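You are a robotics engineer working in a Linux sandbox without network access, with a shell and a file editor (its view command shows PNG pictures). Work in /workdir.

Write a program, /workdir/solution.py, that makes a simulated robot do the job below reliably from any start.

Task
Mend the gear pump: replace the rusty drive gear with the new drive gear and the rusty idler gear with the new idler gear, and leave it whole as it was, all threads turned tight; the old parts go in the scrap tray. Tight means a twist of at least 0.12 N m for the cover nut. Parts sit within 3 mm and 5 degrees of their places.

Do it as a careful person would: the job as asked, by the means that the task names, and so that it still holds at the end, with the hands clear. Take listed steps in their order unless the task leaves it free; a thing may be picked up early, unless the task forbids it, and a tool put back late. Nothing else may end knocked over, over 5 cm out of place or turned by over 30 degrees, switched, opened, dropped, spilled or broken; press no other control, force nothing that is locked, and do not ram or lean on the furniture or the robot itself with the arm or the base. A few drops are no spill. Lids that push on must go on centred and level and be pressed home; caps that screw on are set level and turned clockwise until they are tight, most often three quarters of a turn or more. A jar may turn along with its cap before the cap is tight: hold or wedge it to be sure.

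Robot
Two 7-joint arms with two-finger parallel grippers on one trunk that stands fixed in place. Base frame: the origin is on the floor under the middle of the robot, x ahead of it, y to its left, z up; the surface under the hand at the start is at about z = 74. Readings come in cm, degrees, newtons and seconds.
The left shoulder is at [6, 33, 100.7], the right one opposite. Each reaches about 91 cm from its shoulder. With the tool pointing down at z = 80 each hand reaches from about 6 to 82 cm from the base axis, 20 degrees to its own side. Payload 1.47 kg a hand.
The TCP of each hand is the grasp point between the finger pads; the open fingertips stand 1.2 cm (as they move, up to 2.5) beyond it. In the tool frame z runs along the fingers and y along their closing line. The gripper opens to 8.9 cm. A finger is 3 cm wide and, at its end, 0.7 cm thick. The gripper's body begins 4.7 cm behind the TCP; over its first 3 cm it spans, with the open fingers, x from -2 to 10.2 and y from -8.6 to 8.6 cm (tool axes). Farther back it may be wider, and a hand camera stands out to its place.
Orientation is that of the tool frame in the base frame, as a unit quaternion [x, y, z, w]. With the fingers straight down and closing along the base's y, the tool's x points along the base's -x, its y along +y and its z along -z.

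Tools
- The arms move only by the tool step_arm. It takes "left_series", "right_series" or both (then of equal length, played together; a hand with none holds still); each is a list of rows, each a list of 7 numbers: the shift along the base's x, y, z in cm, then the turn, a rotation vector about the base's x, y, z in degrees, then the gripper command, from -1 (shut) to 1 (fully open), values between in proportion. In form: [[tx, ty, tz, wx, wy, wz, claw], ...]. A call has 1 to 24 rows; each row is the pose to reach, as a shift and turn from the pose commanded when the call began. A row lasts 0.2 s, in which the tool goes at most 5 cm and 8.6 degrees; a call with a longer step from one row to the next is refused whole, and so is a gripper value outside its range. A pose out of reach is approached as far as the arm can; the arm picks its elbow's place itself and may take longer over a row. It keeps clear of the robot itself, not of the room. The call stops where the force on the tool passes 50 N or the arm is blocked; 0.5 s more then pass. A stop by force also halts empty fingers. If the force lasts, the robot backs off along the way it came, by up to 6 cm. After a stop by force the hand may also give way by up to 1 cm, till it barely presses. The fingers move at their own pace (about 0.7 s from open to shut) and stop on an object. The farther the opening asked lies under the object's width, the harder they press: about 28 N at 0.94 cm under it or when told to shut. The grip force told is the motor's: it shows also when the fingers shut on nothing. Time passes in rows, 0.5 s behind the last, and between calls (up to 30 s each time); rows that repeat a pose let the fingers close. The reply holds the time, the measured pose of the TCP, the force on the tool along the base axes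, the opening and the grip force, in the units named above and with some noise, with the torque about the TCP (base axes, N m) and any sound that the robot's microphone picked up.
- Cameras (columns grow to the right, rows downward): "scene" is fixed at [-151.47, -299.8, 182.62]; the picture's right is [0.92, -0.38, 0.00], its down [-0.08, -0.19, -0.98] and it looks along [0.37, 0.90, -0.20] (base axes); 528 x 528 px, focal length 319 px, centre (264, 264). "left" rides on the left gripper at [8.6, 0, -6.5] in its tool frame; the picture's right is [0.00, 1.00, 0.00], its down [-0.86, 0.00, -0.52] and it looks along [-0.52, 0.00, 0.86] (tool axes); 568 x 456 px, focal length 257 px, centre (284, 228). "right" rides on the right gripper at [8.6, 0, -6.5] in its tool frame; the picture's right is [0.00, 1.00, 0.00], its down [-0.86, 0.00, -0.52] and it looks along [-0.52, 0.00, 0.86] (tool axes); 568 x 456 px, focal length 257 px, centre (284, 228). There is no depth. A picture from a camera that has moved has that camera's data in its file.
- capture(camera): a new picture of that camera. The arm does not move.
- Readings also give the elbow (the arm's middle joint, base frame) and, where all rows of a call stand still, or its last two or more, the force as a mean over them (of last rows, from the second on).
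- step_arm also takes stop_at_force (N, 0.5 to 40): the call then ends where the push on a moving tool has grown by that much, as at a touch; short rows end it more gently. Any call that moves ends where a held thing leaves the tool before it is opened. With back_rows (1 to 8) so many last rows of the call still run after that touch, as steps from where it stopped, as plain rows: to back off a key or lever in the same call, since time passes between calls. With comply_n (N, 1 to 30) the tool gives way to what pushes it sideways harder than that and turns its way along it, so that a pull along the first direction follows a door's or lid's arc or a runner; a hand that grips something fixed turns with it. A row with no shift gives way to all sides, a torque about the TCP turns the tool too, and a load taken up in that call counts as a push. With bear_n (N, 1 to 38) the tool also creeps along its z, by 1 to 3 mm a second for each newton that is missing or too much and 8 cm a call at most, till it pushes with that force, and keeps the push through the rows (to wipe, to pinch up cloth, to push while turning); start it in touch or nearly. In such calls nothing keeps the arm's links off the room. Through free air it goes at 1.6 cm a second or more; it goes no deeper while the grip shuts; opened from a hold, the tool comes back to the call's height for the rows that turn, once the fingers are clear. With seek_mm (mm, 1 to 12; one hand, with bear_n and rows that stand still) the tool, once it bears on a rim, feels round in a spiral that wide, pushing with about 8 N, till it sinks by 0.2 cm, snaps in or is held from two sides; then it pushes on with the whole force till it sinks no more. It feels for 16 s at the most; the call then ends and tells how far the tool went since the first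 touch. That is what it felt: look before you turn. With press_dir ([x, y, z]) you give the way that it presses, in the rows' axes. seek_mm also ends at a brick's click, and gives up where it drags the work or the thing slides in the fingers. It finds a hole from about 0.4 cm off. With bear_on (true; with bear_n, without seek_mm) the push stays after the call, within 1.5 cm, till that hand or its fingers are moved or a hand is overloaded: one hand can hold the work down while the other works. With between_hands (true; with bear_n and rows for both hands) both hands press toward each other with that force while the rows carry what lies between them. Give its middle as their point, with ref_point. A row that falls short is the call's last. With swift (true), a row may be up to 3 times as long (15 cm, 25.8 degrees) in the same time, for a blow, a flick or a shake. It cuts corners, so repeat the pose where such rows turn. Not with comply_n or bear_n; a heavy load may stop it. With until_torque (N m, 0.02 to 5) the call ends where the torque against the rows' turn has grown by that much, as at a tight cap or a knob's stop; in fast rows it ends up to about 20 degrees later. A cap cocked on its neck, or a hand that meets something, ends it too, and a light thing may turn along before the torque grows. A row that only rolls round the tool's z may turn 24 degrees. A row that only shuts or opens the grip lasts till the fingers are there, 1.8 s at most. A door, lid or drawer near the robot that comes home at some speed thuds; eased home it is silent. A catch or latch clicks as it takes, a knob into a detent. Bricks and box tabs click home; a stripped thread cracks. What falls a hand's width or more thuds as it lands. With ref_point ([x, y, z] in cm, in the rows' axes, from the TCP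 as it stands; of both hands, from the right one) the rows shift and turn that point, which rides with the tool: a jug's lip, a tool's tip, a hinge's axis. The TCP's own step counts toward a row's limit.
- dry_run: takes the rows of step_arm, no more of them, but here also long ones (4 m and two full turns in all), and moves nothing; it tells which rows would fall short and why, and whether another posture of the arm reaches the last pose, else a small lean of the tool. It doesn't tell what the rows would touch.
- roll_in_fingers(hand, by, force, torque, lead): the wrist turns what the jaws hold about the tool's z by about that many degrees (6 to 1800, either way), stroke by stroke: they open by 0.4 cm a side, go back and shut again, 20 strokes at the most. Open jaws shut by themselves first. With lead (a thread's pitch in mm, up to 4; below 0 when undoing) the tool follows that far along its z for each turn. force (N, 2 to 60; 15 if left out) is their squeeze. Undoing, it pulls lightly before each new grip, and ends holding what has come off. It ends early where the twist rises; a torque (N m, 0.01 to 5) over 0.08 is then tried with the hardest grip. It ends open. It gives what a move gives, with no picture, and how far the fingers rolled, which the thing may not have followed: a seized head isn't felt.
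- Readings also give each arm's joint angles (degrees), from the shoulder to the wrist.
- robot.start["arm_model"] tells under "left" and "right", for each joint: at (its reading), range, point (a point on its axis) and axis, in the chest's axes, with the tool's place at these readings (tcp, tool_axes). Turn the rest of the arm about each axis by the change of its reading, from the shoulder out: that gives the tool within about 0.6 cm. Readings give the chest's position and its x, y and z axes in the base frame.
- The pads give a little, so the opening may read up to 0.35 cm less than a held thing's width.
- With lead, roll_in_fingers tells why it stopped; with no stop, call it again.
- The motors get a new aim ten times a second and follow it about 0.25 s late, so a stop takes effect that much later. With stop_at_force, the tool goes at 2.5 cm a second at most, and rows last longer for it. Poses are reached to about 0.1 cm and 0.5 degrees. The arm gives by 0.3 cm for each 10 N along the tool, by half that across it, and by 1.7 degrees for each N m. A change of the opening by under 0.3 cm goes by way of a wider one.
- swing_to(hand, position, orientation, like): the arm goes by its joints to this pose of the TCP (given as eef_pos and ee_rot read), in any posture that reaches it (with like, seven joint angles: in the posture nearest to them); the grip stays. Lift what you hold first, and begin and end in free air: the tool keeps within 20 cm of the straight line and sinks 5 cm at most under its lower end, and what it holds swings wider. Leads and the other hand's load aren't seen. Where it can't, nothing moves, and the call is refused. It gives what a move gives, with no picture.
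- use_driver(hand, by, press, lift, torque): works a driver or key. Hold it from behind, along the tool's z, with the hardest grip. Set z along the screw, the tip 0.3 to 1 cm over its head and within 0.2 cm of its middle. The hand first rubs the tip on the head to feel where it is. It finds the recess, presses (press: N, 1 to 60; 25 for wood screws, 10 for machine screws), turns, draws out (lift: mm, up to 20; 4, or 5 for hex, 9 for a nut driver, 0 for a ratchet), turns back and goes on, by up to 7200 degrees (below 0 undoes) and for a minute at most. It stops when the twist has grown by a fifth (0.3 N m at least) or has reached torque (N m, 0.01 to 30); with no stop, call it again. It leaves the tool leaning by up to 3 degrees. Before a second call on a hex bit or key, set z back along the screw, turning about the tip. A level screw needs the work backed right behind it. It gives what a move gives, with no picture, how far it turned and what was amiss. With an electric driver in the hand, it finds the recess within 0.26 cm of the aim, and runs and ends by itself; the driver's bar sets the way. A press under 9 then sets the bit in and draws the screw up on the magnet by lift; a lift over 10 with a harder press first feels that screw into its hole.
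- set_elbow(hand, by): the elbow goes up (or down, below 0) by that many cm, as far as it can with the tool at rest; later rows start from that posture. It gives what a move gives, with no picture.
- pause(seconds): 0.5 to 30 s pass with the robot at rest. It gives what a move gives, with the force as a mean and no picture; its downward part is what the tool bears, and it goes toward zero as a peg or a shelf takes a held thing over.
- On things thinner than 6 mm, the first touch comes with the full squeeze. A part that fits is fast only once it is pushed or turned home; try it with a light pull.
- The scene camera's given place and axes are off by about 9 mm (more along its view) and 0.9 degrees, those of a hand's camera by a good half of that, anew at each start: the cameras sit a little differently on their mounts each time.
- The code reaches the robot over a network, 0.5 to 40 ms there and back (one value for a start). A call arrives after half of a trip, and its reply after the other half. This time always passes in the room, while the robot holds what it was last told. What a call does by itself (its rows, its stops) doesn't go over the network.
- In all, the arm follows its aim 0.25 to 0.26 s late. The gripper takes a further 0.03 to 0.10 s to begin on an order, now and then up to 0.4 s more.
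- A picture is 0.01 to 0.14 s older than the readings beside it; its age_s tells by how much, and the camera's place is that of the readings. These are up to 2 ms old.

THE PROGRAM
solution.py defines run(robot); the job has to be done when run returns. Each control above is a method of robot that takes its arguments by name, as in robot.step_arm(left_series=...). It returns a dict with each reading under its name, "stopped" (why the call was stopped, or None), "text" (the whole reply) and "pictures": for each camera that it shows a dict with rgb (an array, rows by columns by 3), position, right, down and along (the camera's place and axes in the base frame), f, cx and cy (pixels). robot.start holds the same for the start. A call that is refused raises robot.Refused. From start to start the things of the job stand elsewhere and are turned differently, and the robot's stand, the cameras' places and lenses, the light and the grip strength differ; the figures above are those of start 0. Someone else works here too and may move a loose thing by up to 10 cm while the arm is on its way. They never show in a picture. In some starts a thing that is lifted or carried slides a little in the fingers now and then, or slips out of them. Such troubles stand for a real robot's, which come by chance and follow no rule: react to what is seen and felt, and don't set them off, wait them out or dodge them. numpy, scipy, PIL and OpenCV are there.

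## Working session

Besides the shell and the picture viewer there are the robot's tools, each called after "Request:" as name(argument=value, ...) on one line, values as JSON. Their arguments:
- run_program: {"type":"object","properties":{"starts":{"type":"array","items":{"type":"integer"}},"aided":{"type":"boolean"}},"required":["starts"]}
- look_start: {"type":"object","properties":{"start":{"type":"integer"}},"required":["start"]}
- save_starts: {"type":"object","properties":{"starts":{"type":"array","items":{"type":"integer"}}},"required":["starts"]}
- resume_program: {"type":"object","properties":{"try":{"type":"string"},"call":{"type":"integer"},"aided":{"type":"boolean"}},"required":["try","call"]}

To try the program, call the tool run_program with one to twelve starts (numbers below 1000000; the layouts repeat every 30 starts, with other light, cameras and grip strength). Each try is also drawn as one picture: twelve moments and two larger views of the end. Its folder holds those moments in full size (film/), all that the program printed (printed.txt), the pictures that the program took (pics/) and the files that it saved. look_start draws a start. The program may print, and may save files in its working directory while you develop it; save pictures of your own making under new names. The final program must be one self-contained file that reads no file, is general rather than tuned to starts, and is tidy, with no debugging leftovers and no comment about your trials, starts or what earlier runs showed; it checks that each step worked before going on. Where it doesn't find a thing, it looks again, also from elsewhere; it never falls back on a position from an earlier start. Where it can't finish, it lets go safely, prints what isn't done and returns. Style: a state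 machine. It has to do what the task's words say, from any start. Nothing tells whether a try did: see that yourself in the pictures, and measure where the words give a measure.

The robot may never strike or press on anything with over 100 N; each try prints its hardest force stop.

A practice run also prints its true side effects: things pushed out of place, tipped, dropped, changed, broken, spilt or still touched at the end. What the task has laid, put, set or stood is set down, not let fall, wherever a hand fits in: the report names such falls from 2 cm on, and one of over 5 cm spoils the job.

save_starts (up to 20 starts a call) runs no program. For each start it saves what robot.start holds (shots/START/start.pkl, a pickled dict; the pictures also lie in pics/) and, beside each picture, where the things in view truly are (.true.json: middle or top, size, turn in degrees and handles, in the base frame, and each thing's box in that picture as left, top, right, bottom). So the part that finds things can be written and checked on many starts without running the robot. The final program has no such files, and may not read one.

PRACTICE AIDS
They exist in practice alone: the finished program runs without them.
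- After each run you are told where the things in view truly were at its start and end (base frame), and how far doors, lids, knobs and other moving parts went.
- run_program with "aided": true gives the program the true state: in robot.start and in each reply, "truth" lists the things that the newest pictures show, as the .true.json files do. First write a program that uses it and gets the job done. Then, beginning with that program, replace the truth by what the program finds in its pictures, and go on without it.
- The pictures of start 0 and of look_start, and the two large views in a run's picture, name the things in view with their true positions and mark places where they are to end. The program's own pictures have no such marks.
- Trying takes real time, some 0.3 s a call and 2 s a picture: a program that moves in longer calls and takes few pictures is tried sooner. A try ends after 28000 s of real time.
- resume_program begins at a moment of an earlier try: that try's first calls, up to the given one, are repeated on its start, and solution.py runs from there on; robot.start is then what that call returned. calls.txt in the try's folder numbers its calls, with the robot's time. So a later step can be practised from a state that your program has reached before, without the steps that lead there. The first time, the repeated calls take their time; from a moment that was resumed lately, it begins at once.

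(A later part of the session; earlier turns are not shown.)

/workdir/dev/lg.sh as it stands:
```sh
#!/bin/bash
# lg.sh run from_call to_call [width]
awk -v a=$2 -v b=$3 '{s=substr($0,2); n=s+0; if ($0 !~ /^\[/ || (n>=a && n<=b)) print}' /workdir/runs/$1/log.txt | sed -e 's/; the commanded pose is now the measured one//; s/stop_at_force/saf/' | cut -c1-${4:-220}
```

```bash
cd /workdir/dev; mkdir -p v6; cp p[0-6]*.py v6/; n=$(grep -E "PRINT.*does not go home" ../runs/023_start18/log.txt | head -1 | cut -c2-4); echo $n; ./lg.sh 023_start18 $((n-45)) $((n+22)) 230
```

```text
404
[359 t 605.4 r 790]    step_ l n10 {'saf': 3} [37.76 -6.44 80.46] F [-0.1, 0.1, 0.1] T [0.0, -0.02, 0.03] op 0.02 22.6 j [62, 21, -11, 120, 6, 40, -109] stopped in row 7 (left hand): FORCE; lies on the row's line, as far along as 
[360 t 609.6 r 794]    step_ l n18 {'bear_n': 7, 'press_dir': [0, 0, -1], 'saf': 19} [40.12 -2.7  80.45] F [-0.7, -0.3, 7.4] T [-0.01, -0.03, -0.01] op 0.02 21.9 j [58, 18, -12, 123, 6, 39, -114] 
[361 t 610.5 r 795]    step_ l n2  [40.05 -2.47 87.02] F [0.2, 0.1, 0.1] T [0.0, -0.03, 0.0] op 0.02 22.8 j [57, 11, -12, 120, 3, 49, -112] 
[361 t 610.5 r 795] PRINT In drag: the new idler gear was out of the fingers' reach, and has been dragged
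[361 t 610.5 r 795] STATE recover new idler gear rss 372
[362 t 611.8 r 796]    step_ l n2  [40.03 -2.52 87.07] F [-0.18, -0.05, 0.0] T [0.0, -0.03, -0.04] op 3.2 0.0 j [57, 11, -12, 120, 3, 49, -112] 
[363 t 612.6 r 797]    step_ l n1  [40.04 -2.62 89.91] F [-0.3, 1.4, 0.2] T [-0.02, -0.01, 0.01] op 3.2 0.1 j [57, 9, -11, 118, 2, 53, -111] 
[363 t 612.6 r 797] STATE hunt new idler gear rss 372
[365 t 613.7 r 798]    step_ l n2  [40.06 -2.78 91.05] F [0.3, -0.5, -0.1] T [0.02, -0.01, -0.03] op 8.85 0.0 j [57, 8, -12, 117, 2, 55, -106] 
[367 t 614.7 r 799]   LOOK 53 left aim-tool [ 0.05  0.09 -0.01 -0.11 -0.03 -0.11]
[369 t 617.5 r 801]    step_ l n11  [37.66 -0.3  90.64] F [1.0, 0.4, 0.3] T [-0.05, 0.0, -0.02] op 8.85 0.0 j [64, -7, -18, 140, -4, 32, 78] 
[371 t 618.5 r 803]   LOOK 54 left aim-tool [ 0.15  0.05 -0.    0.    0.12 -0.04]
[373 t 620.6 r 805]    step_ l n7  [40.02 -2.79 91.13] F [-0.1, 0.1, -0.4] T [0.0, 0.01, 0.03] op 8.85 0.0 j [63, 8, -18, 117, 3, 55, -17] 
[375 t 621.6 r 807]   LOOK 55 left aim-tool [ 0.11  0.09 -0.07  0.35 -0.08  0.05]
[375 t 621.6 r 811]   FIND_GEAR idler [39.88 -2.46 76.02] axis [ 0.99  0.15 -0.  ] 0.36 TRUE [39.4, -2.5, 76.0] y-82.0 t90 3.0s
[375 t 621.6 r 811]   COLOUR_FITS rusty idler gear False 0.2s
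[375 t 621.6 r 811]   COLOUR_FITS new idler gear True 0.3s
[375 t 621.6 r 811]   EXAMINE [40.12 -2.7  74.05] 4.0 True [('new idler gear', 'loose')]
[375 t 621.6 r 811] STATE pick_up new idler gear rss 372
[377 t 629.0 r 818]    step_ l n13  [43.74 -2.22 82.51] F [0.0, 0.7, -0.9] T [0.0, 0.03, 0.02] op 8.85 0.0 j [33, 56, -1, 61, 21, 106, -135] 
[377 t 629.0 r 818]   GRIP left width 1.4 mounts True lean in part 45 twist,lean -123.0 47.0 gaps 0.17
[379 t 630.1 r 820]   LOOK 56 left aim-tool [ 0.04  0.03  0.08 -0.01 -0.19  0.07]
[379 t 630.1 r 820]   REFIT new idler gear  score 0.45 change [-0.04 -0.04 -0.  ] [-0.   0.   0.2] mid [39.34 -2.58 76.02] y99.2 t90.2 TRUE [39.4, -2.5, 76.0] y-82.0 t90 0.1s
[380 t 631.5 r 821]    step_ l n1  [43.75 -2.2  81.59] F [-0.2, -0.8, 0.4] T [-0.01, 0.01, 0.02] op 2.83 0.0 j [33, 57, 0, 61, 21, 105, -136] 
[381 t 634.0 r 823]    step_ l n10 {'saf': 6} [43.76 -2.41 77.19] F [-1.6, 0.5, 2.5] T [-0.02, 0.01, -0.04] op 2.83 0.0 j [34, 61, -2, 60, 22, 102, -137] 
[382 t 635.3 r 824]    step_ l n2  [43.78 -2.25 77.13] F [0.04, 0.44, 1.93] T [-0.01, 0.05, -0.02] op 1.4 28.5 j [34, 61, -2, 61, 22, 102, -137] 
[384 t 638.5 r 828]    step_ l n13 {'saf': 8} [40.45 -2.7  81.87] F [0.1, -0.7, -2.0] T [-0.03, 0.0, 0.0] op 1.4 28.1 j [73, 19, -20, 122, -22, 42, -90] 
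[385 t 639.5 r 830]    step_ l n2 {'saf': 15} [40.47 -2.75 82.81] F [1.0, -0.7, -1.5] T [0.04, -0.02, -0.03] op 1.4 27.7 j [72, 18, -20, 122, -22, 44, -90] 
[385 t 639.5 r 830] STATE mount new idler gear rss 372
[387 t 641.8 r 832]    step_ l n8  [49.8   6.33 95.39] F [0.0, -0.4, -2.5] T [-0.01, 0.01, -0.02] op 1.4 27.8 j [66, -2, -23, 132, -63, 42, -77] 
[389 t 642.9 r 835]   LOOK 57 left aim-tool [ 0.03  0.07 -0.1  -0.05 -0.22 -0.12]
[389 t 642.9 r 835]   REFIT new idler gear held score 0.46 change [ 0.15 -0.03 -0.19] [0.7 5.2 1.5] mid [50.62  6.61 90.98] y14.0 t5.5 TRUE [50.8, 6.7, 91.0] y-43.0 t1 0.1s
[389 t 642.9 r 835]   SLID
[391 t 643.8 r 836]    step_ l n1  [49.67  6.38 95.14] F [0.6, 0.7, -3.1] T [0.0, 0.06, -0.04] op 1.4 27.7 j [66, -1, -22, 133, -70, 45, -67] 
[393 t 644.9 r 839]   LOOK 58 left aim-tool [ 0.05  0.05  0.   -0.21 -0.19 -0.23]
[393 t 644.9 r 839]   REFIT new idler gear held score 0.47 change [-0.01 -0.01 -0.  ] [ 0.2 -0.1  0.7] mid [50.9   6.74 90.86] y14.8 t0.6 TRUE [51.1, 6.8, 90.9] y-41.0 t5 0.1s
[393 t 644.9 r 839]   PLACE [50.97  6.69 79.55] tilt 0 twist,lean -132.0 50.0 cam -0.8
[394 t 649.0 r 844]    step_ l n17 {'saf': 5} [49.7   6.38 87.12] F [0.3, 0.6, -2.6] T [-0.02, 0.05, -0.03] op 1.4 28.2 j [70, 10, -27, 133, -79, 38, -53] 
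[395 t 650.6 r 846]    step_ l n16 {'saf': 4} [49.72  6.27 86.13] F [-0.4, 0.5, -0.5] T [-0.03, -0.01, -0.01] op 1.4 28.2 j [69, 12, -27, 133, -80, 37, -51] stopped in row 6 (left hand): FORCE; lies on the row's line, as far along
[396 t 667.8 r 870]    step_ l n2 {'bear_n': 8, 'seek_mm': 4, 'press_dir': [0, 0, -1]} [49.93  5.9  86.07] F [-1.35, 0.38, 5.95] T [-0.05, -0.18, 0.01] op 1.4 27.7 j [68, 13, -25, 132, -79, 39, -51] 
[396 t 667.8 r 870]    TEXT time: 667.8 | left_eef_pos: [49.93, 5.9, 86.07] | left_ee_rot: [-0.146, 0.894, 0.062, 0.419] | left_contact_force: [2.1, -0.6, 4.3] | left_mean force: [-1.35, 0.38, 5.95] | left_wrist_torque: [-0.05, -0
[397 t 668.8 r 872]    step_ l n12 {'saf': 4} [49.81  5.98 86.08] F [0.5, 0.2, -0.5] T [-0.01, -0.02, -0.01] op 1.4 27.7 j [68, 12, -25, 132, -78, 38, -51] stopped in row 2 (left hand): FORCE; lies on the row's line, as far along 
[398 t 686.0 r 895]    step_ l n2 {'bear_n': 8, 'seek_mm': 4, 'press_dir': [0, 0, -1]} [50.17  5.53 86.07] F [-1.8, 0.24, 6.07] T [0.28, 0.23, 0.06] op 1.38 28.2 j [66, 13, -23, 131, -77, 39, -53] 
[398 t 686.0 r 895]    TEXT time: 686.0 | left_eef_pos: [50.17, 5.53, 86.07] | left_ee_rot: [-0.144, 0.897, 0.067, 0.412] | left_contact_force: [-4.0, 2.8, 3.0] | left_mean force: [-1.8, 0.24, 6.07] | left_wrist_torque: [0.28, 0.2
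[399 t 686.9 r 896]    step_ l n12 {'saf': 4} [50.14  5.5  86.06] F [-1.8, 2.8, 1.8] T [0.23, 0.15, 0.07] op 1.38 28.0 j [66, 13, -22, 131, -77, 39, -53] stopped in row 2 (left hand): FORCE; lies on the row's line, as far along as
[400 t 695.9 r 906]    step_ l n2 {'bear_n': 8, 'seek_mm': 4, 'press_dir': [0, 0, -1]} [50.05  6.4  86.05] F [-2.64, 1.26, 5.91] T [0.07, 0.16, -0.02] op 1.38 27.9 j [65, 12, -22, 132, -78, 38, -52] 
[400 t 695.9 r 906]    TEXT time: 695.9 | left_eef_pos: [50.05, 6.4, 86.05] | left_ee_rot: [-0.149, 0.896, 0.063, 0.413] | left_contact_force: [-4.1, 0.0, 6.6] | left_mean force: [-2.64, 1.26, 5.91] | left_wrist_torque: [0.07, 0.1
[401 t 696.9 r 907]    step_ l n12 {'saf': 4} [50.05  6.43 86.06] F [-0.7, -1.1, 1.3] T [-0.08, 0.03, -0.01] op 1.38 28.0 j [64, 12, -22, 132, -78, 39, -52] stopped in row 2 (left hand): FORCE; lies on the row's line, as far along
[402 t 714.0 r 926]    step_ l n2 {'bear_n': 8, 'seek_mm': 4, 'press_dir': [0, 0, -1]} [49.96  6.37 86.11] F [-2.27, -0.44, 5.94] T [0.05, 0.06, 0.02] op 1.38 27.8 j [63, 12, -20, 132, -78, 40, -51] 
[402 t 714.0 r 926]    TEXT time: 714.0 | left_eef_pos: [49.96, 6.37, 86.11] | left_ee_rot: [-0.153, 0.895, 0.065, 0.414] | left_contact_force: [-2.4, -1.2, 6.1] | left_mean force: [-2.27, -0.44, 5.94] | left_wrist_torque: [0.05, 
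[403 t 715.0 r 928]    step_ l n12 {'saf': 4} [49.94  6.39 86.11] F [-0.1, 0.5, 1.2] T [0.01, 0.03, 0.01] op 1.38 28.1 j [63, 12, -20, 132, -78, 40, -51] stopped in row 2 (left hand): FORCE; lies on the row's line, as far along as
[404 t 732.1 r 949]    step_ l n2 {'bear_n': 8, 'seek_mm': 4, 'press_dir': [0, 0, -1]} [49.64  6.28 86.04] F [-0.86, -0.37, 5.98] T [-0.11, -0.12, -0.05] op 1.38 27.8 j [62, 11, -19, 133, -80, 39, -50] 
[404 t 732.1 r 949]    TEXT time: 732.1 | left_eef_pos: [49.64, 6.28, 86.04] | left_ee_rot: [-0.148, 0.895, 0.058, 0.416] | left_contact_force: [0.0, -2.1, 5.6] | left_mean force: [-0.86, -0.37, 5.98] | left_wrist_torque: [-0.11, 
[404 t 732.1 r 949] PRINT In mount: the new idler gear does not go home
[404 t 732.1 r 949] STATE recover new idler gear rss 372
[405 t 735.4 r 953]    step_ l n14 {'saf': 15} [49.66  6.53 92.78] F [0.7, -0.7, -0.9] T [-0.02, 0.02, -0.01] op 1.38 27.9 j [61, 2, -17, 133, -72, 44, -63] 
[405 t 735.4 r 953] STATE mount new idler gear rss 372
[407 t 738.0 r 957]    step_ l n9  [50.65  5.39 95.1 ] F [-0.3, 0.2, -1.4] T [-0.01, 0.06, 0.01] op 1.38 27.5 j [63, 34, -19, 84, -31, 93, -52] 
[409 t 739.0 r 960]   LOOK 59 left aim-tool [-0.02  0.05  0.06 -0.18 -0.11  0.17]
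[409 t 739.0 r 960]   REFIT new idler gear held score 0.35 change [-0.03 -0.02 -0.01] [ 0.8 -0.1  0.3] mid [50.93  6.73 90.85] y74.3 t0.2 TRUE [51.1, 7.1, 90.9] y21.0 t9 0.0s
[409 t 739.0 r 960]   PLACE [50.97  6.69 79.55] tilt 0 twist,lean -71.0 50.0 cam -0.8
[410 t 743.2 r 965]    step_ l n17 {'saf': 5} [50.57  5.42 87.  ] F [-0.2, -0.8, -1.4] T [-0.14, -0.01, 0.0] op 1.38 27.7 j [62, 39, -17, 88, -30, 85, -47] 
[411 t 744.8 r 968]    step_ l n15 {'saf': 4} [50.61  5.44 86.06] F [1.2, -0.1, 0.5] T [-0.01, -0.02, -0.02] op 1.38 28.3 j [62, 40, -17, 88, -30, 84, -46] stopped in row 5 (left hand): FORCE; lies on the row's line, as far along 
[412 t 762.0 r 991]    step_ l n2 {'bear_n': 8, 'seek_mm': 4, 'press_dir': [0, 0, -1]} [50.56  4.97 86.01] F [0.19, -1.87, 5.97] T [0.03, -0.15, -0.05] op 1.38 28.3 j [61, 40, -16, 87, -31, 84, -45] 
[412 t 762.0 r 991]    TEXT time: 762.0 | left_eef_pos: [50.56, 4.97, 86.01] | left_ee_rot: [-0.565, 0.709, 0.255, 0.336] | left_contact_force: [1.1, -1.1, 5.9] | left_mean force: [0.19, -1.87, 5.97] | left_wrist_torque: [0.03, -0
[413 t 763.0 r 993]    step_ l n12 {'saf': 4} [50.48  5.02 86.01] F [1.5, -0.7, 0.5] T [-0.06, -0.04, -0.01] op 1.38 27.9 j [61, 40, -16, 88, -31, 84, -45] stopped in row 2 (left hand): FORCE; lies on the row's line, as far along 
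[414 t 780.2 r1016]    step_ l n2 {'bear_n': 8, 'seek_mm': 4, 'press_dir': [0, 0, -1]} [50.25  5.18 85.99] F [1.37, -2.29, 6.04] T [-0.3, -0.37, -0.09] op 1.42 27.6 j [60, 40, -15, 86, -30, 86, -43] 
[414 t 780.2 r1016]    TEXT time: 780.2 | left_eef_pos: [50.25, 5.18, 85.99] | left_ee_rot: [-0.589, 0.693, 0.256, 0.328] | left_contact_force: [5.2, -6.9, 6.9] | left_mean force: [1.37, -2.29, 6.04] | left_wrist_torque: [-0.3, -0
[415 t 781.2 r1017]    step_ l n12 {'saf': 4} [50.27  5.15 85.95] F [1.3, -1.3, -0.6] T [-0.09, -0.08, -0.03] op 1.42 27.5 j [60, 40, -15, 86, -30, 86, -43] stopped in row 2 (left hand): FORCE; lies on the row's line, as far along
[416 t 799.0 r1046]    step_ l n2 {'bear_n': 8, 'seek_mm': 4, 'press_dir': [0, 0, -1]} [50.71  5.24 85.  ] F [0.84, 0.24, 5.11] T [-0.02, -0.42, -0.08] op 1.42 28.1 j [57, 45, -14, 80, -27, 90, -42] 
[416 t 799.0 r1046]    TEXT time: 799.0 | left_eef_pos: [50.71, 5.24, 85.0] | left_ee_rot: [-0.612, 0.67, 0.278, 0.315] | left_contact_force: [11.7, -1.5, 4.2] | left_mean force: [0.84, 0.24, 5.11] | left_wrist_torque: [-0.02, -0.
[417 t 800.0 r1048]    step_ l n9 {'saf': 4} [50.71  5.32 85.02] F [1.0, 0.6, -0.9] T [-0.04, 0.0, -0.02] op 1.42 28.3 j [57, 45, -14, 80, -27, 90, -42] stopped in row 3 (left hand): FORCE; lies on the row's line, as far along as 
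[418 t 818.2 r1081]    step_ l n2 {'bear_n': 8, 'seek_mm': 4, 'press_dir': [0, 0, -1]} [50.92  5.36 83.25] F [0.5, 0.02, 5.36] T [-0.01, -0.14, 0.04] op 1.42 28.0 j [55, 48, -12, 76, -26, 92, -41] 
[418 t 818.2 r1081]    TEXT time: 818.2 | left_eef_pos: [50.92, 5.36, 83.25] | left_ee_rot: [-0.625, 0.656, 0.292, 0.306] | left_contact_force: [-1.5, 0.4, 7.3] | left_mean force: [0.5, 0.02, 5.36] | left_wrist_torque: [-0.01, -0.
[419 t 820.1 r1084]    step_ l n2  [50.91  5.36 83.24] F [-0.14, -0.03, 0.06] T [0.0, 0.02, 0.02] op 2.95 0.0 j [55, 48, -12, 76, -26, 92, -41] 
[420 t 821.1 r1084]    step_ l n2  [50.78  5.47 89.83] F [0.5, -0.2, -0.8] T [0.01, 0.01, 0.0] op 2.95 0.1 j [56, 43, -12, 75, -27, 98, -44] 
[422 t 822.1 r1086]   LOOK 60 left aim-tool [ 0.    0.01 -0.02 -0.07  0.08  0.03]
[422 t 822.1 r1087]   REFIT new idler gear seated score 0.54 change [ 0.02 -0.   -0.04] [ 0.   0.1 19.3] mid [50.99  6.69 79.01] y94.5 t0.1 TRUE [51.0, 6.7, 79.0] y35.0 t0 0.5s
[422 t 822.1 r1087] STATE pick_up wear plate rss 372
[424 t 825.5 r1089]    step_ l n10  [41.16 26.03 81.89] F [-0.8, -0.3, -0.4] T [0.0, 0.02, 0.03] op 8.86 0.0 j [37, -6, -26, 151, -5, 35, -75] 
[424 t 825.5 r1089]   GRIP left width 5.6 mounts True lean in part 0 twist,lean -79.0 0.0 gaps 0.5
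[426 t 826.5 r1091]   LOOK 61 left aim-tool [-0.15 -0.05 -0.02 -0.32  0.    0.16]
[426 t 826.5 r1091]   REFIT wear plate  score 0.51 change [ 0.05 -0.03 -0.  ] [-0.  -0.   0.1] mid [41.09 25.92 74.45] y0.1 t0.0 TRUE [41.1, 26.0, 74.4] y-90.0 t0 0.1s
```

```bash
cd /workdir/dev; ls; wc -l p*.py; cat build.sh; cat p0_head.py p1_models.py
```

```text
a1.py
a2.py
a3.py
ba.py
build.sh
cal.pkl
dbg.py
e1.py
e2.py
e3.py
e4.py
e5.py
e6.py
e7.py
e8.py
e9.py
ed.py
eps.pkl
fake.py
geo.py
k1.pkl
k18.pkl
k23.pkl
k27.pkl
k28.pkl
k37.pkl
k70.pkl
k8.pkl
layouts.pkl
lg.sh
lib0.py
mont.py
ortho.py
p0_head.py
p1_models.py
p2_vision.py
p3_find.py
p4_hand.py
p5_scene.py
p6_job.py
t1.py
t2.py
t3.py
t4.py
t40.py
t41.py
t42.py
t43.py
t44.py
t45.py
t46.py
t5.py
t50.py
t51.py
t52.py
t53.py
t6.py
t60.py
t61.py
t62.py
t63.py
t64.py
t65.py
t66.py
t67.py
t7.py
t70.py
t71.py
t72.py
t73.py
t74.py
t8.py
t9.py
tr.py
tv.py
v1
v2
v3
v4
v5
v6
x1.py
x2.py
x3.py
x4.py
xs.py
   86 p0_head.py
  222 p1_models.py
  223 p2_vision.py
  242 p3_find.py
  274 p4_hand.py
  224 p5_scene.py
  718 p6_job.py
 1989 total
#!/bin/bash
# usage: build.sh [final|dev] [state.b64] [extra.py]
cd /workdir/dev
cat p0_head.py p1_models.py p2_vision.py p3_find.py p4_hand.py p5_scene.py p6_job.py > ../solution.py
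if [ "$1" != final ]; then cat dbg.py >> ../solution.py
  [ -n "$2" ] && [ "$2" != - ] && echo "BLOB='$(for f in ${2//,/ }; do cat ../runs/$f.b64; echo -n ' '; done)'" >> ../solution.py
  [ -n "$3" ] && cat $3 >> ../solution.py
fi
cd /tmp && python3 -c "exec(compile(open('/workdir/solution.py').read(),'s','exec'))" && echo built
"""Mend the gear pump: swap both rusty gears for the new ones and close it up again.

Lengths are in cm, angles in degrees, forces in newtons. A pose is a 4 x 4 matrix.
"""
from collections import namedtuple
from copy import copy
from functools import cached_property, lru_cache
from itertools import product

import cv2
import numpy as np
from scipy import ndimage
from scipy.optimize import least_squares
from scipy.spatial.distance import cdist
from scipy.spatial.transform import Rotation

# ------------------------------------------------------------------ geometry

X, Y, Z = np.eye(3)


def unit(v):
    v = np.asarray(v, float)
    return v / np.maximum(np.linalg.norm(v, axis=-1, keepdims=True), 1e-9)


def rot(vector):
    return Rotation.from_rotvec(vector, degrees=True).as_matrix()


def rotvec(matrix):
    return Rotation.from_matrix(matrix[:3, :3]).as_rotvec(degrees=True)


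def pose(place=(0, 0, 0), turn=np.eye(3)):
    out = np.eye(4)
    out[:3, :3], out[:3, 3] = turn, place
    return out


def inv(p):
    return pose(-p[:3, :3].T @ p[:3, 3], p[:3, :3].T)


def apply(p, points):
    return np.asarray(points, float) @ p[:3, :3].T + p[:3, 3]


def shifted(p, by):
    return pose(p[:3, 3] + by, p[:3, :3])


def nudged(p, step):
    """Shift and turn a pose about its own origin, along the axes of its parent frame."""
    return pose(p[:3, 3] + step[:3], rot(step[3:6]) @ p[:3, :3])


def spun(p, angle):
    """Turn a pose about its own z axis."""
    return p @ pose(turn=rot(Z * angle))


def heading(v):
    return float(np.degrees(np.arctan2(v[1], v[0])))


def compass(angle):
    return np.array([np.cos(np.radians(angle)), np.sin(np.radians(angle)), 0.0])


def angle_between(a, b):
    return float(np.degrees(np.arccos(np.clip(unit(a) @ unit(b), -1, 1))))


def wrap(angle, period=360.0):
    return (angle + period / 2) % period - period / 2


def flat_distance(a, b):
    return float(np.hypot(a[0] - b[0], a[1] - b[1]))


def swing(a, b):
    """The smallest rotation that takes direction a to direction b."""
    return rot(unit(np.cross(a, b)) * angle_between(a, b))


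# -------------------------------------------------------------- part models

def circle(radius, x=0.0, y=0.0, corners=36):
    a = np.linspace(0, 2 * np.pi, corners, endpoint=False)
    return np.c_[x + radius * np.cos(a), y + radius * np.sin(a)]


def rectangle(x0, x1, y0, y1):
    return np.array([[x0, y0], [x1, y0], [x1, y1], [x0, y1]], float)


def hull(*outlines):
    return cv2.convexHull(np.vstack(outlines).astype(np.float32))[:, 0].astype(float)


def outward(outline):
    side = np.roll(outline, -1, 0) - outline
    return unit(np.c_[side[:, 1], -side[:, 0]])


def resample(outline, spacing):
    """Evenly spaced points along a closed outline, with its direction at each."""
    loop = np.vstack([outline, outline[:1]])
    run = np.r_[0, np.cumsum(np.linalg.norm(np.diff(loop, axis=0), axis=1))]
    count = max(8, round(run[-1] / spacing))
    at = (np.arange(count) + 0.5) * run[-1] / count

    def along(s):
        return np.c_[np.interp(s % run[-1], run, loop[:, 0]), np.interp(s % run[-1], run, loop[:, 1])]

    chord = along(at + 0.07) - along(at - 0.07)
    straight = np.linalg.norm(chord, axis=1) > 0.125
    return along(at)[straight], unit(chord)[straight]


class Prism:
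    """An outline with holes, drawn out along z. Height zero makes it a painted mark."""
    CELL = 0.02

    def __init__(self, outline, z0, z1, holes=(), spacing=0.25, creased=False, rims=(0, 1)):
        self.outline, self.z0, self.z1, self.creased, self.spacing = outline, z0, z1, creased, spacing
        self.normals = outward(outline)
        self.envelope = cv2.approxPolyDP(hull(outline).astype(np.float32), 0.04, True)[:, 0].astype(float)
        self.facets = outward(self.envelope)
        rims = [(resample(o, spacing), z) for o in (outline, *holes) for z in {(z0, z1)[k] for k in rims}]
        self.points = np.vstack([np.c_[p, np.full(len(p), z)] for (p, _), z in rims])
        self.tangents = np.vstack([np.c_[t, np.zeros(len(t))] for (_, t), _ in rims])
        self.corner = outline.min(0) - 0.1
        size = np.ceil((outline.max(0) + 0.1 - self.corner) / self.CELL).astype(int)
        filled = np.zeros(size[::-1], np.uint8)
        for shape, value in [(outline, 1)] + [(h, 0) for h in holes]:
            cv2.fillPoly(filled, [np.round((shape - self.corner) / self.CELL).astype(np.int32)], value)
        self.solid = cv2.erode(filled, np.ones((5, 5), np.uint8)) > 0

    @property
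    def corners(self):
        return np.array([(x, y, z) for x, y in self.envelope for z in (self.z0, self.z1)])

    def distance(self, points):
        """About how far points lie outside the prism's envelope."""
        aside = (points[:, :2] @ self.facets.T - (self.facets * self.envelope).sum(1)).max(1)
        above = np.maximum(self.z0 - points[:, 2], points[:, 2] - self.z1)
        return np.hypot(aside.clip(0), above.clip(0)) + np.maximum(aside, above).clip(None, 0)

    def edges(self, eye):
        facing = np.einsum("ij,ij->i", self.normals, eye[:2] - self.outline) > 0
        upright = self.outline if self.creased else self.outline[facing != np.roll(facing, 1)]
        levels = np.arange(self.z0 + 0.15, self.z1 - 0.1, max(self.spacing, 0.25))
        sides = np.c_[np.repeat(upright, len(levels), 0), np.tile(levels, len(upright))]
        return np.vstack([self.points, sides]), np.vstack([self.tangents, np.tile(Z, (len(sides), 1))])

    def hides(self, points, eye):
        hidden = np.zeros(len(points), bool)
        if self.z1 - self.z0 < 0.08:
            return hidden
        ray = eye - points
        ray[np.abs(ray) < 1e-6] = 1e-6
        low = np.r_[self.corner, self.z0 + 0.03]
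        high = np.r_[self.outline.max(0), self.z1 - 0.03]
        a, b = (low - points) / ray, (high - points) / ray
        enter = np.minimum(a, b).max(1).clip(0, None)
        leave = np.maximum(a, b).min(1).clip(None, 1)
        k = np.flatnonzero(enter < leave)
        steps = enter[k, None] + (leave - enter)[k, None] * np.linspace(0.0, 1.0, 24)
        cells = ((points[k, None, :2] + steps[..., None] * ray[k, None, :2] - self.corner) / self.CELL + 0.5)
        cells = cells.astype(int).clip(0, np.array(self.solid.shape[::-1]) - 1)
        hidden[k] = self.solid[cells[..., 1], cells[..., 0]].any(1)
        return hidden


class Model:
    """A rigid part made of prisms. Screens hide edges but show none of their own.

    With elbow_room, edges of different prisms that look closer than so many pixels are left out.
    The hands keep clear of its solids, by an extra margin where its pose is only roughly known.
    """

    def __init__(self, prisms, screens=(), elbow_room=0.0, solids=(), margin=0.0):
        self.prisms, self.screens, self.elbow_room, self.margin = list(prisms), list(screens), elbow_room, margin
        self.solids = list(solids) or [p for p in self.prisms + self.screens if p.z1 > p.z0]
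        self.corners = np.vstack([p.corners for p in self.solids])

    def gap(self, points, limit):
        """How near the points come to the part, if that is less than the limit."""
        reach = limit + self.margin
        near = points[((points > self.corners.min(0) - reach) & (points < self.corners.max(0) + reach)).all(1)]
        return min([reach] + [p.distance(near).min() for p in self.solids if len(near)]) - self.margin

    def hides(self, points, eye):
        return np.any([p.hides(points, eye) for p in self.prisms + self.screens], axis=0)

    def edges(self, eye, focal):
        parts = [p.edges(eye) for p in self.prisms]
        points, tangents = map(np.vstack, zip(*parts))
        seen = ~self.hides(points, eye)
        if self.elbow_room:
            owner = np.concatenate([np.full(len(p), k) for k, (p, _) in enumerate(parts)])[seen]
            rays, runs = unit(points[seen] - eye), tangents[seen]
            gaps = focal * (rays[:, None] - rays[None])
            aside = np.abs(np.einsum("ijk,ik->ij", gaps, unit(np.cross(rays, runs))))
            near = (aside < self.elbow_room) & (np.linalg.norm(gaps, axis=2) < 2 * self.elbow_room)
            seen[seen] = ~(near & (owner[:, None] != owner[None])).any(1)
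        return points[seen], tangents[seen]


STUD_Y, BORE_Y = 5.8, 1.8
DECK_Z, STUD_Z = 6.5, 10.3
PLATE_H, COVER_H, NUT_H = 0.8, 1.6, 1.5
LID_Z = DECK_Z + PLATE_H + COVER_H
NUT_FLATS, PITCH = 1.7, 0.15
SHAFT_R, TEETH_R, TEETH_H, JOURNAL = 0.7, 2.05, 2.0, 2.9
FLANGE_W = 5.6
TRAY_H, TRAY_FLOOR = 3.45, 0.4


def flange(grown=0.0):
    """The outline that the pump's body, wear plate and cover share."""
    return hull(*(circle(r + grown, 0, s * y, 72)
                  for r, y in ((FLANGE_W / 2, BORE_Y), (1.3, STUD_Y)) for s in (1, -1)))


FLANGE = flange()
HEXAGON = circle(NUT_FLATS / np.sqrt(3), corners=6)
STUD_HOLES = [circle(0.63, 0, s * STUD_Y) for s in (1, -1)]
BORES = [circle(0.83, 0, s * BORE_Y) for s in (1, -1)]
TOOTH = [(1.42, 0.19), (1.62, 0.21), (1.80, 0.19), (1.94, 0.14), (TEETH_R, 0.08)]
TEETH = np.array([(rot(Z * 30 * k) @ [np.sqrt(r * r - w * w), w, 0])[:2] for k in range(12)
                  for r, w in [(r, -w) for r, w in TOOTH] + TOOTH[::-1]])


def gear_model(foot, top, ends=True):
    """The origin is the middle of the teeth; z runs to the end that is up in the pump."""
    shafts = [Prism(circle(SHAFT_R), z0, z1, spacing=0.2, rims=rims)
              for z0, z1, rims in ((0.1 - foot, -TEETH_H / 2, [1]), (TEETH_H / 2, top - 0.1, [0]))]
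    tips = [Prism(circle(SHAFT_R - 0.05), z, z, spacing=0.2) for z in (0.05 - foot, top - 0.05) if ends]
    return Model([Prism(TEETH, -TEETH_H / 2, TEETH_H / 2, spacing=0.2), *shafts, *tips])


def pump_model():
    """The closed pump. The origin is on the bench, and y runs from the idler to the drive gear."""
    marks = [circle(0.48, x, y) for x in (-4.1, 4.1) for y in (-7.59, 7.59)]
    marks += [circle(0.76, -4.01, 2.07), rectangle(-4.73, -3.48, 3.13, 6.6)]
    return Model([Prism(rectangle(-4.92, 4.92, -8.46, 8.46), 0, 0, spacing=0.5),
                  Prism(rectangle(-5, 5, -8.49, 8.49), 0.92, 0.92, spacing=0.7),
                  *(Prism(m, 1.02, 1.02, spacing=0.3) for m in marks),
                  Prism(FLANGE, 1.0, 1.0, spacing=0.5),
                  Prism(flange(-0.04), LID_Z - 0.09, LID_Z - 0.09, spacing=0.4),
                  Prism(circle(1.02, 0, BORE_Y), LID_Z + 0.5, LID_Z + 0.5)],
                 [Prism(rectangle(-4.92, 4.92, -8.46, 8.46), 0, 0.92), Prism(flange(-0.03), 1.0, LID_Z - 0.1),
                  Prism(rectangle(-4.2, 4.2, -1.1, 1.1), 4.3, 6.45),
                  Prism(circle(0.8, 0, BORE_Y), LID_Z, LID_Z + 2.3),
                  *(Prism(circle(1.1, 0, s * STUD_Y), LID_Z, LID_Z + NUT_H) for s in (1, -1))], elbow_room=3.0)


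def body_model():
    """The pump without its loose parts."""
    pockets = [circle(2.2, 0, s * BORE_Y) for s in (1, -1)]
    return Model([Prism(FLANGE, DECK_Z - TEETH_H, DECK_Z, pockets)],
                 [Prism(FLANGE, 1.0, DECK_Z - TEETH_H), Prism(rectangle(-5, 5, -8.5, 8.5), 0, 1.0),
                  Prism(rectangle(-4.2, 4.2, -1.1, 1.1), 4.3, 6.45),
                  *(Prism(circle(0.5, 0, s * STUD_Y), DECK_Z, STUD_Z) for s in (1, -1))])


def leaflet_model():
    """The leaflet's board, with x running up from the middle of its lower edge."""
    panels = [rectangle(x0, x1, y, y + 10.1) for x0, x1 in ((0.85, 14.0), (14.0, 27.3))
              for y in (-20.2, -10.1, 0.0, 10.1)]
    marks = panels[::2] + [rectangle(4.0, 9.3, -19.8, -10.7), rectangle(0.1, 29.7, -21, 21)]
    return Model([Prism(m, 0, 0, spacing=0.8) for m in marks],
                 solids=[Prism(marks[-1], -5, 0), Prism(rectangle(2.5, 20, -21, 21), -17.5, -5)], margin=0.8)


def tray_model():
    rim = hull(*(circle(1.0, x, y) for x in (-5.45, 5.45) for y in (-7.9, 7.9)))
    walls = [rectangle(x, x + 0.4, -9, 9) for x in (-6.5, 6.1)] + [rectangle(-6.5, 6.5, y, y + 0.4) for y in (-9, 8.6)]
    return Model([Prism(rim, TRAY_H, TRAY_H, spacing=0.5), Prism(rim, 0, 0, spacing=1.0)],
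                 [Prism(w, 0, TRAY_H - 0.05) for w in walls] + [Prism(rim, 0, TRAY_FLOOR)], margin=0.1)


GEAR_TOP = {"drive": 5.6, "idler": 2.9}
GEAR_FOOT = TEETH_H / 2 + JOURNAL
MODELS = {
    "pump": pump_model(),
    "body": body_model(),
    "drive": gear_model(GEAR_FOOT, GEAR_TOP["drive"]),
    "idler": gear_model(GEAR_FOOT, GEAR_TOP["idler"]),
    "gear": gear_model(GEAR_TOP["idler"], GEAR_TOP["idler"], ends=False),
    "tray": tray_model(),
    "rack": Model([Prism(rectangle(-2.8, 2.8, -11.35, 11.35), 0, 3.5,
                         [circle(0.8, 0, y) for y in (-8.25, -2.75, 2.75, 8.25)], spacing=0.6, creased=True)],
                  [Prism(rectangle(-1.2, 1.2, -13.7, 13.7), 0, 0.5)], margin=0.1),
    "leaflet": leaflet_model(),
    "nut": Model([Prism(0.976 * HEXAGON, 0.035, NUT_H - 0.035, [circle(0.53)], spacing=0.15, creased=True)],
                 solids=[Prism(HEXAGON, 0, NUT_H)]),
    "plate": Model([Prism(FLANGE, 0, PLATE_H, STUD_HOLES + BORES)]),
    "cover": Model([Prism(FLANGE, 0, COVER_H, STUD_HOLES),
                    Prism(circle(1.05, 0, BORE_Y), COVER_H + 0.5, COVER_H + 0.5, spacing=0.15),
                    Prism(circle(1.03, 0, -BORE_Y), COVER_H + 0.1, COVER_H + 0.1),
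                    *(Prism(bore, 0, 0, spacing=0.15) for bore in BORES)]),
}
```

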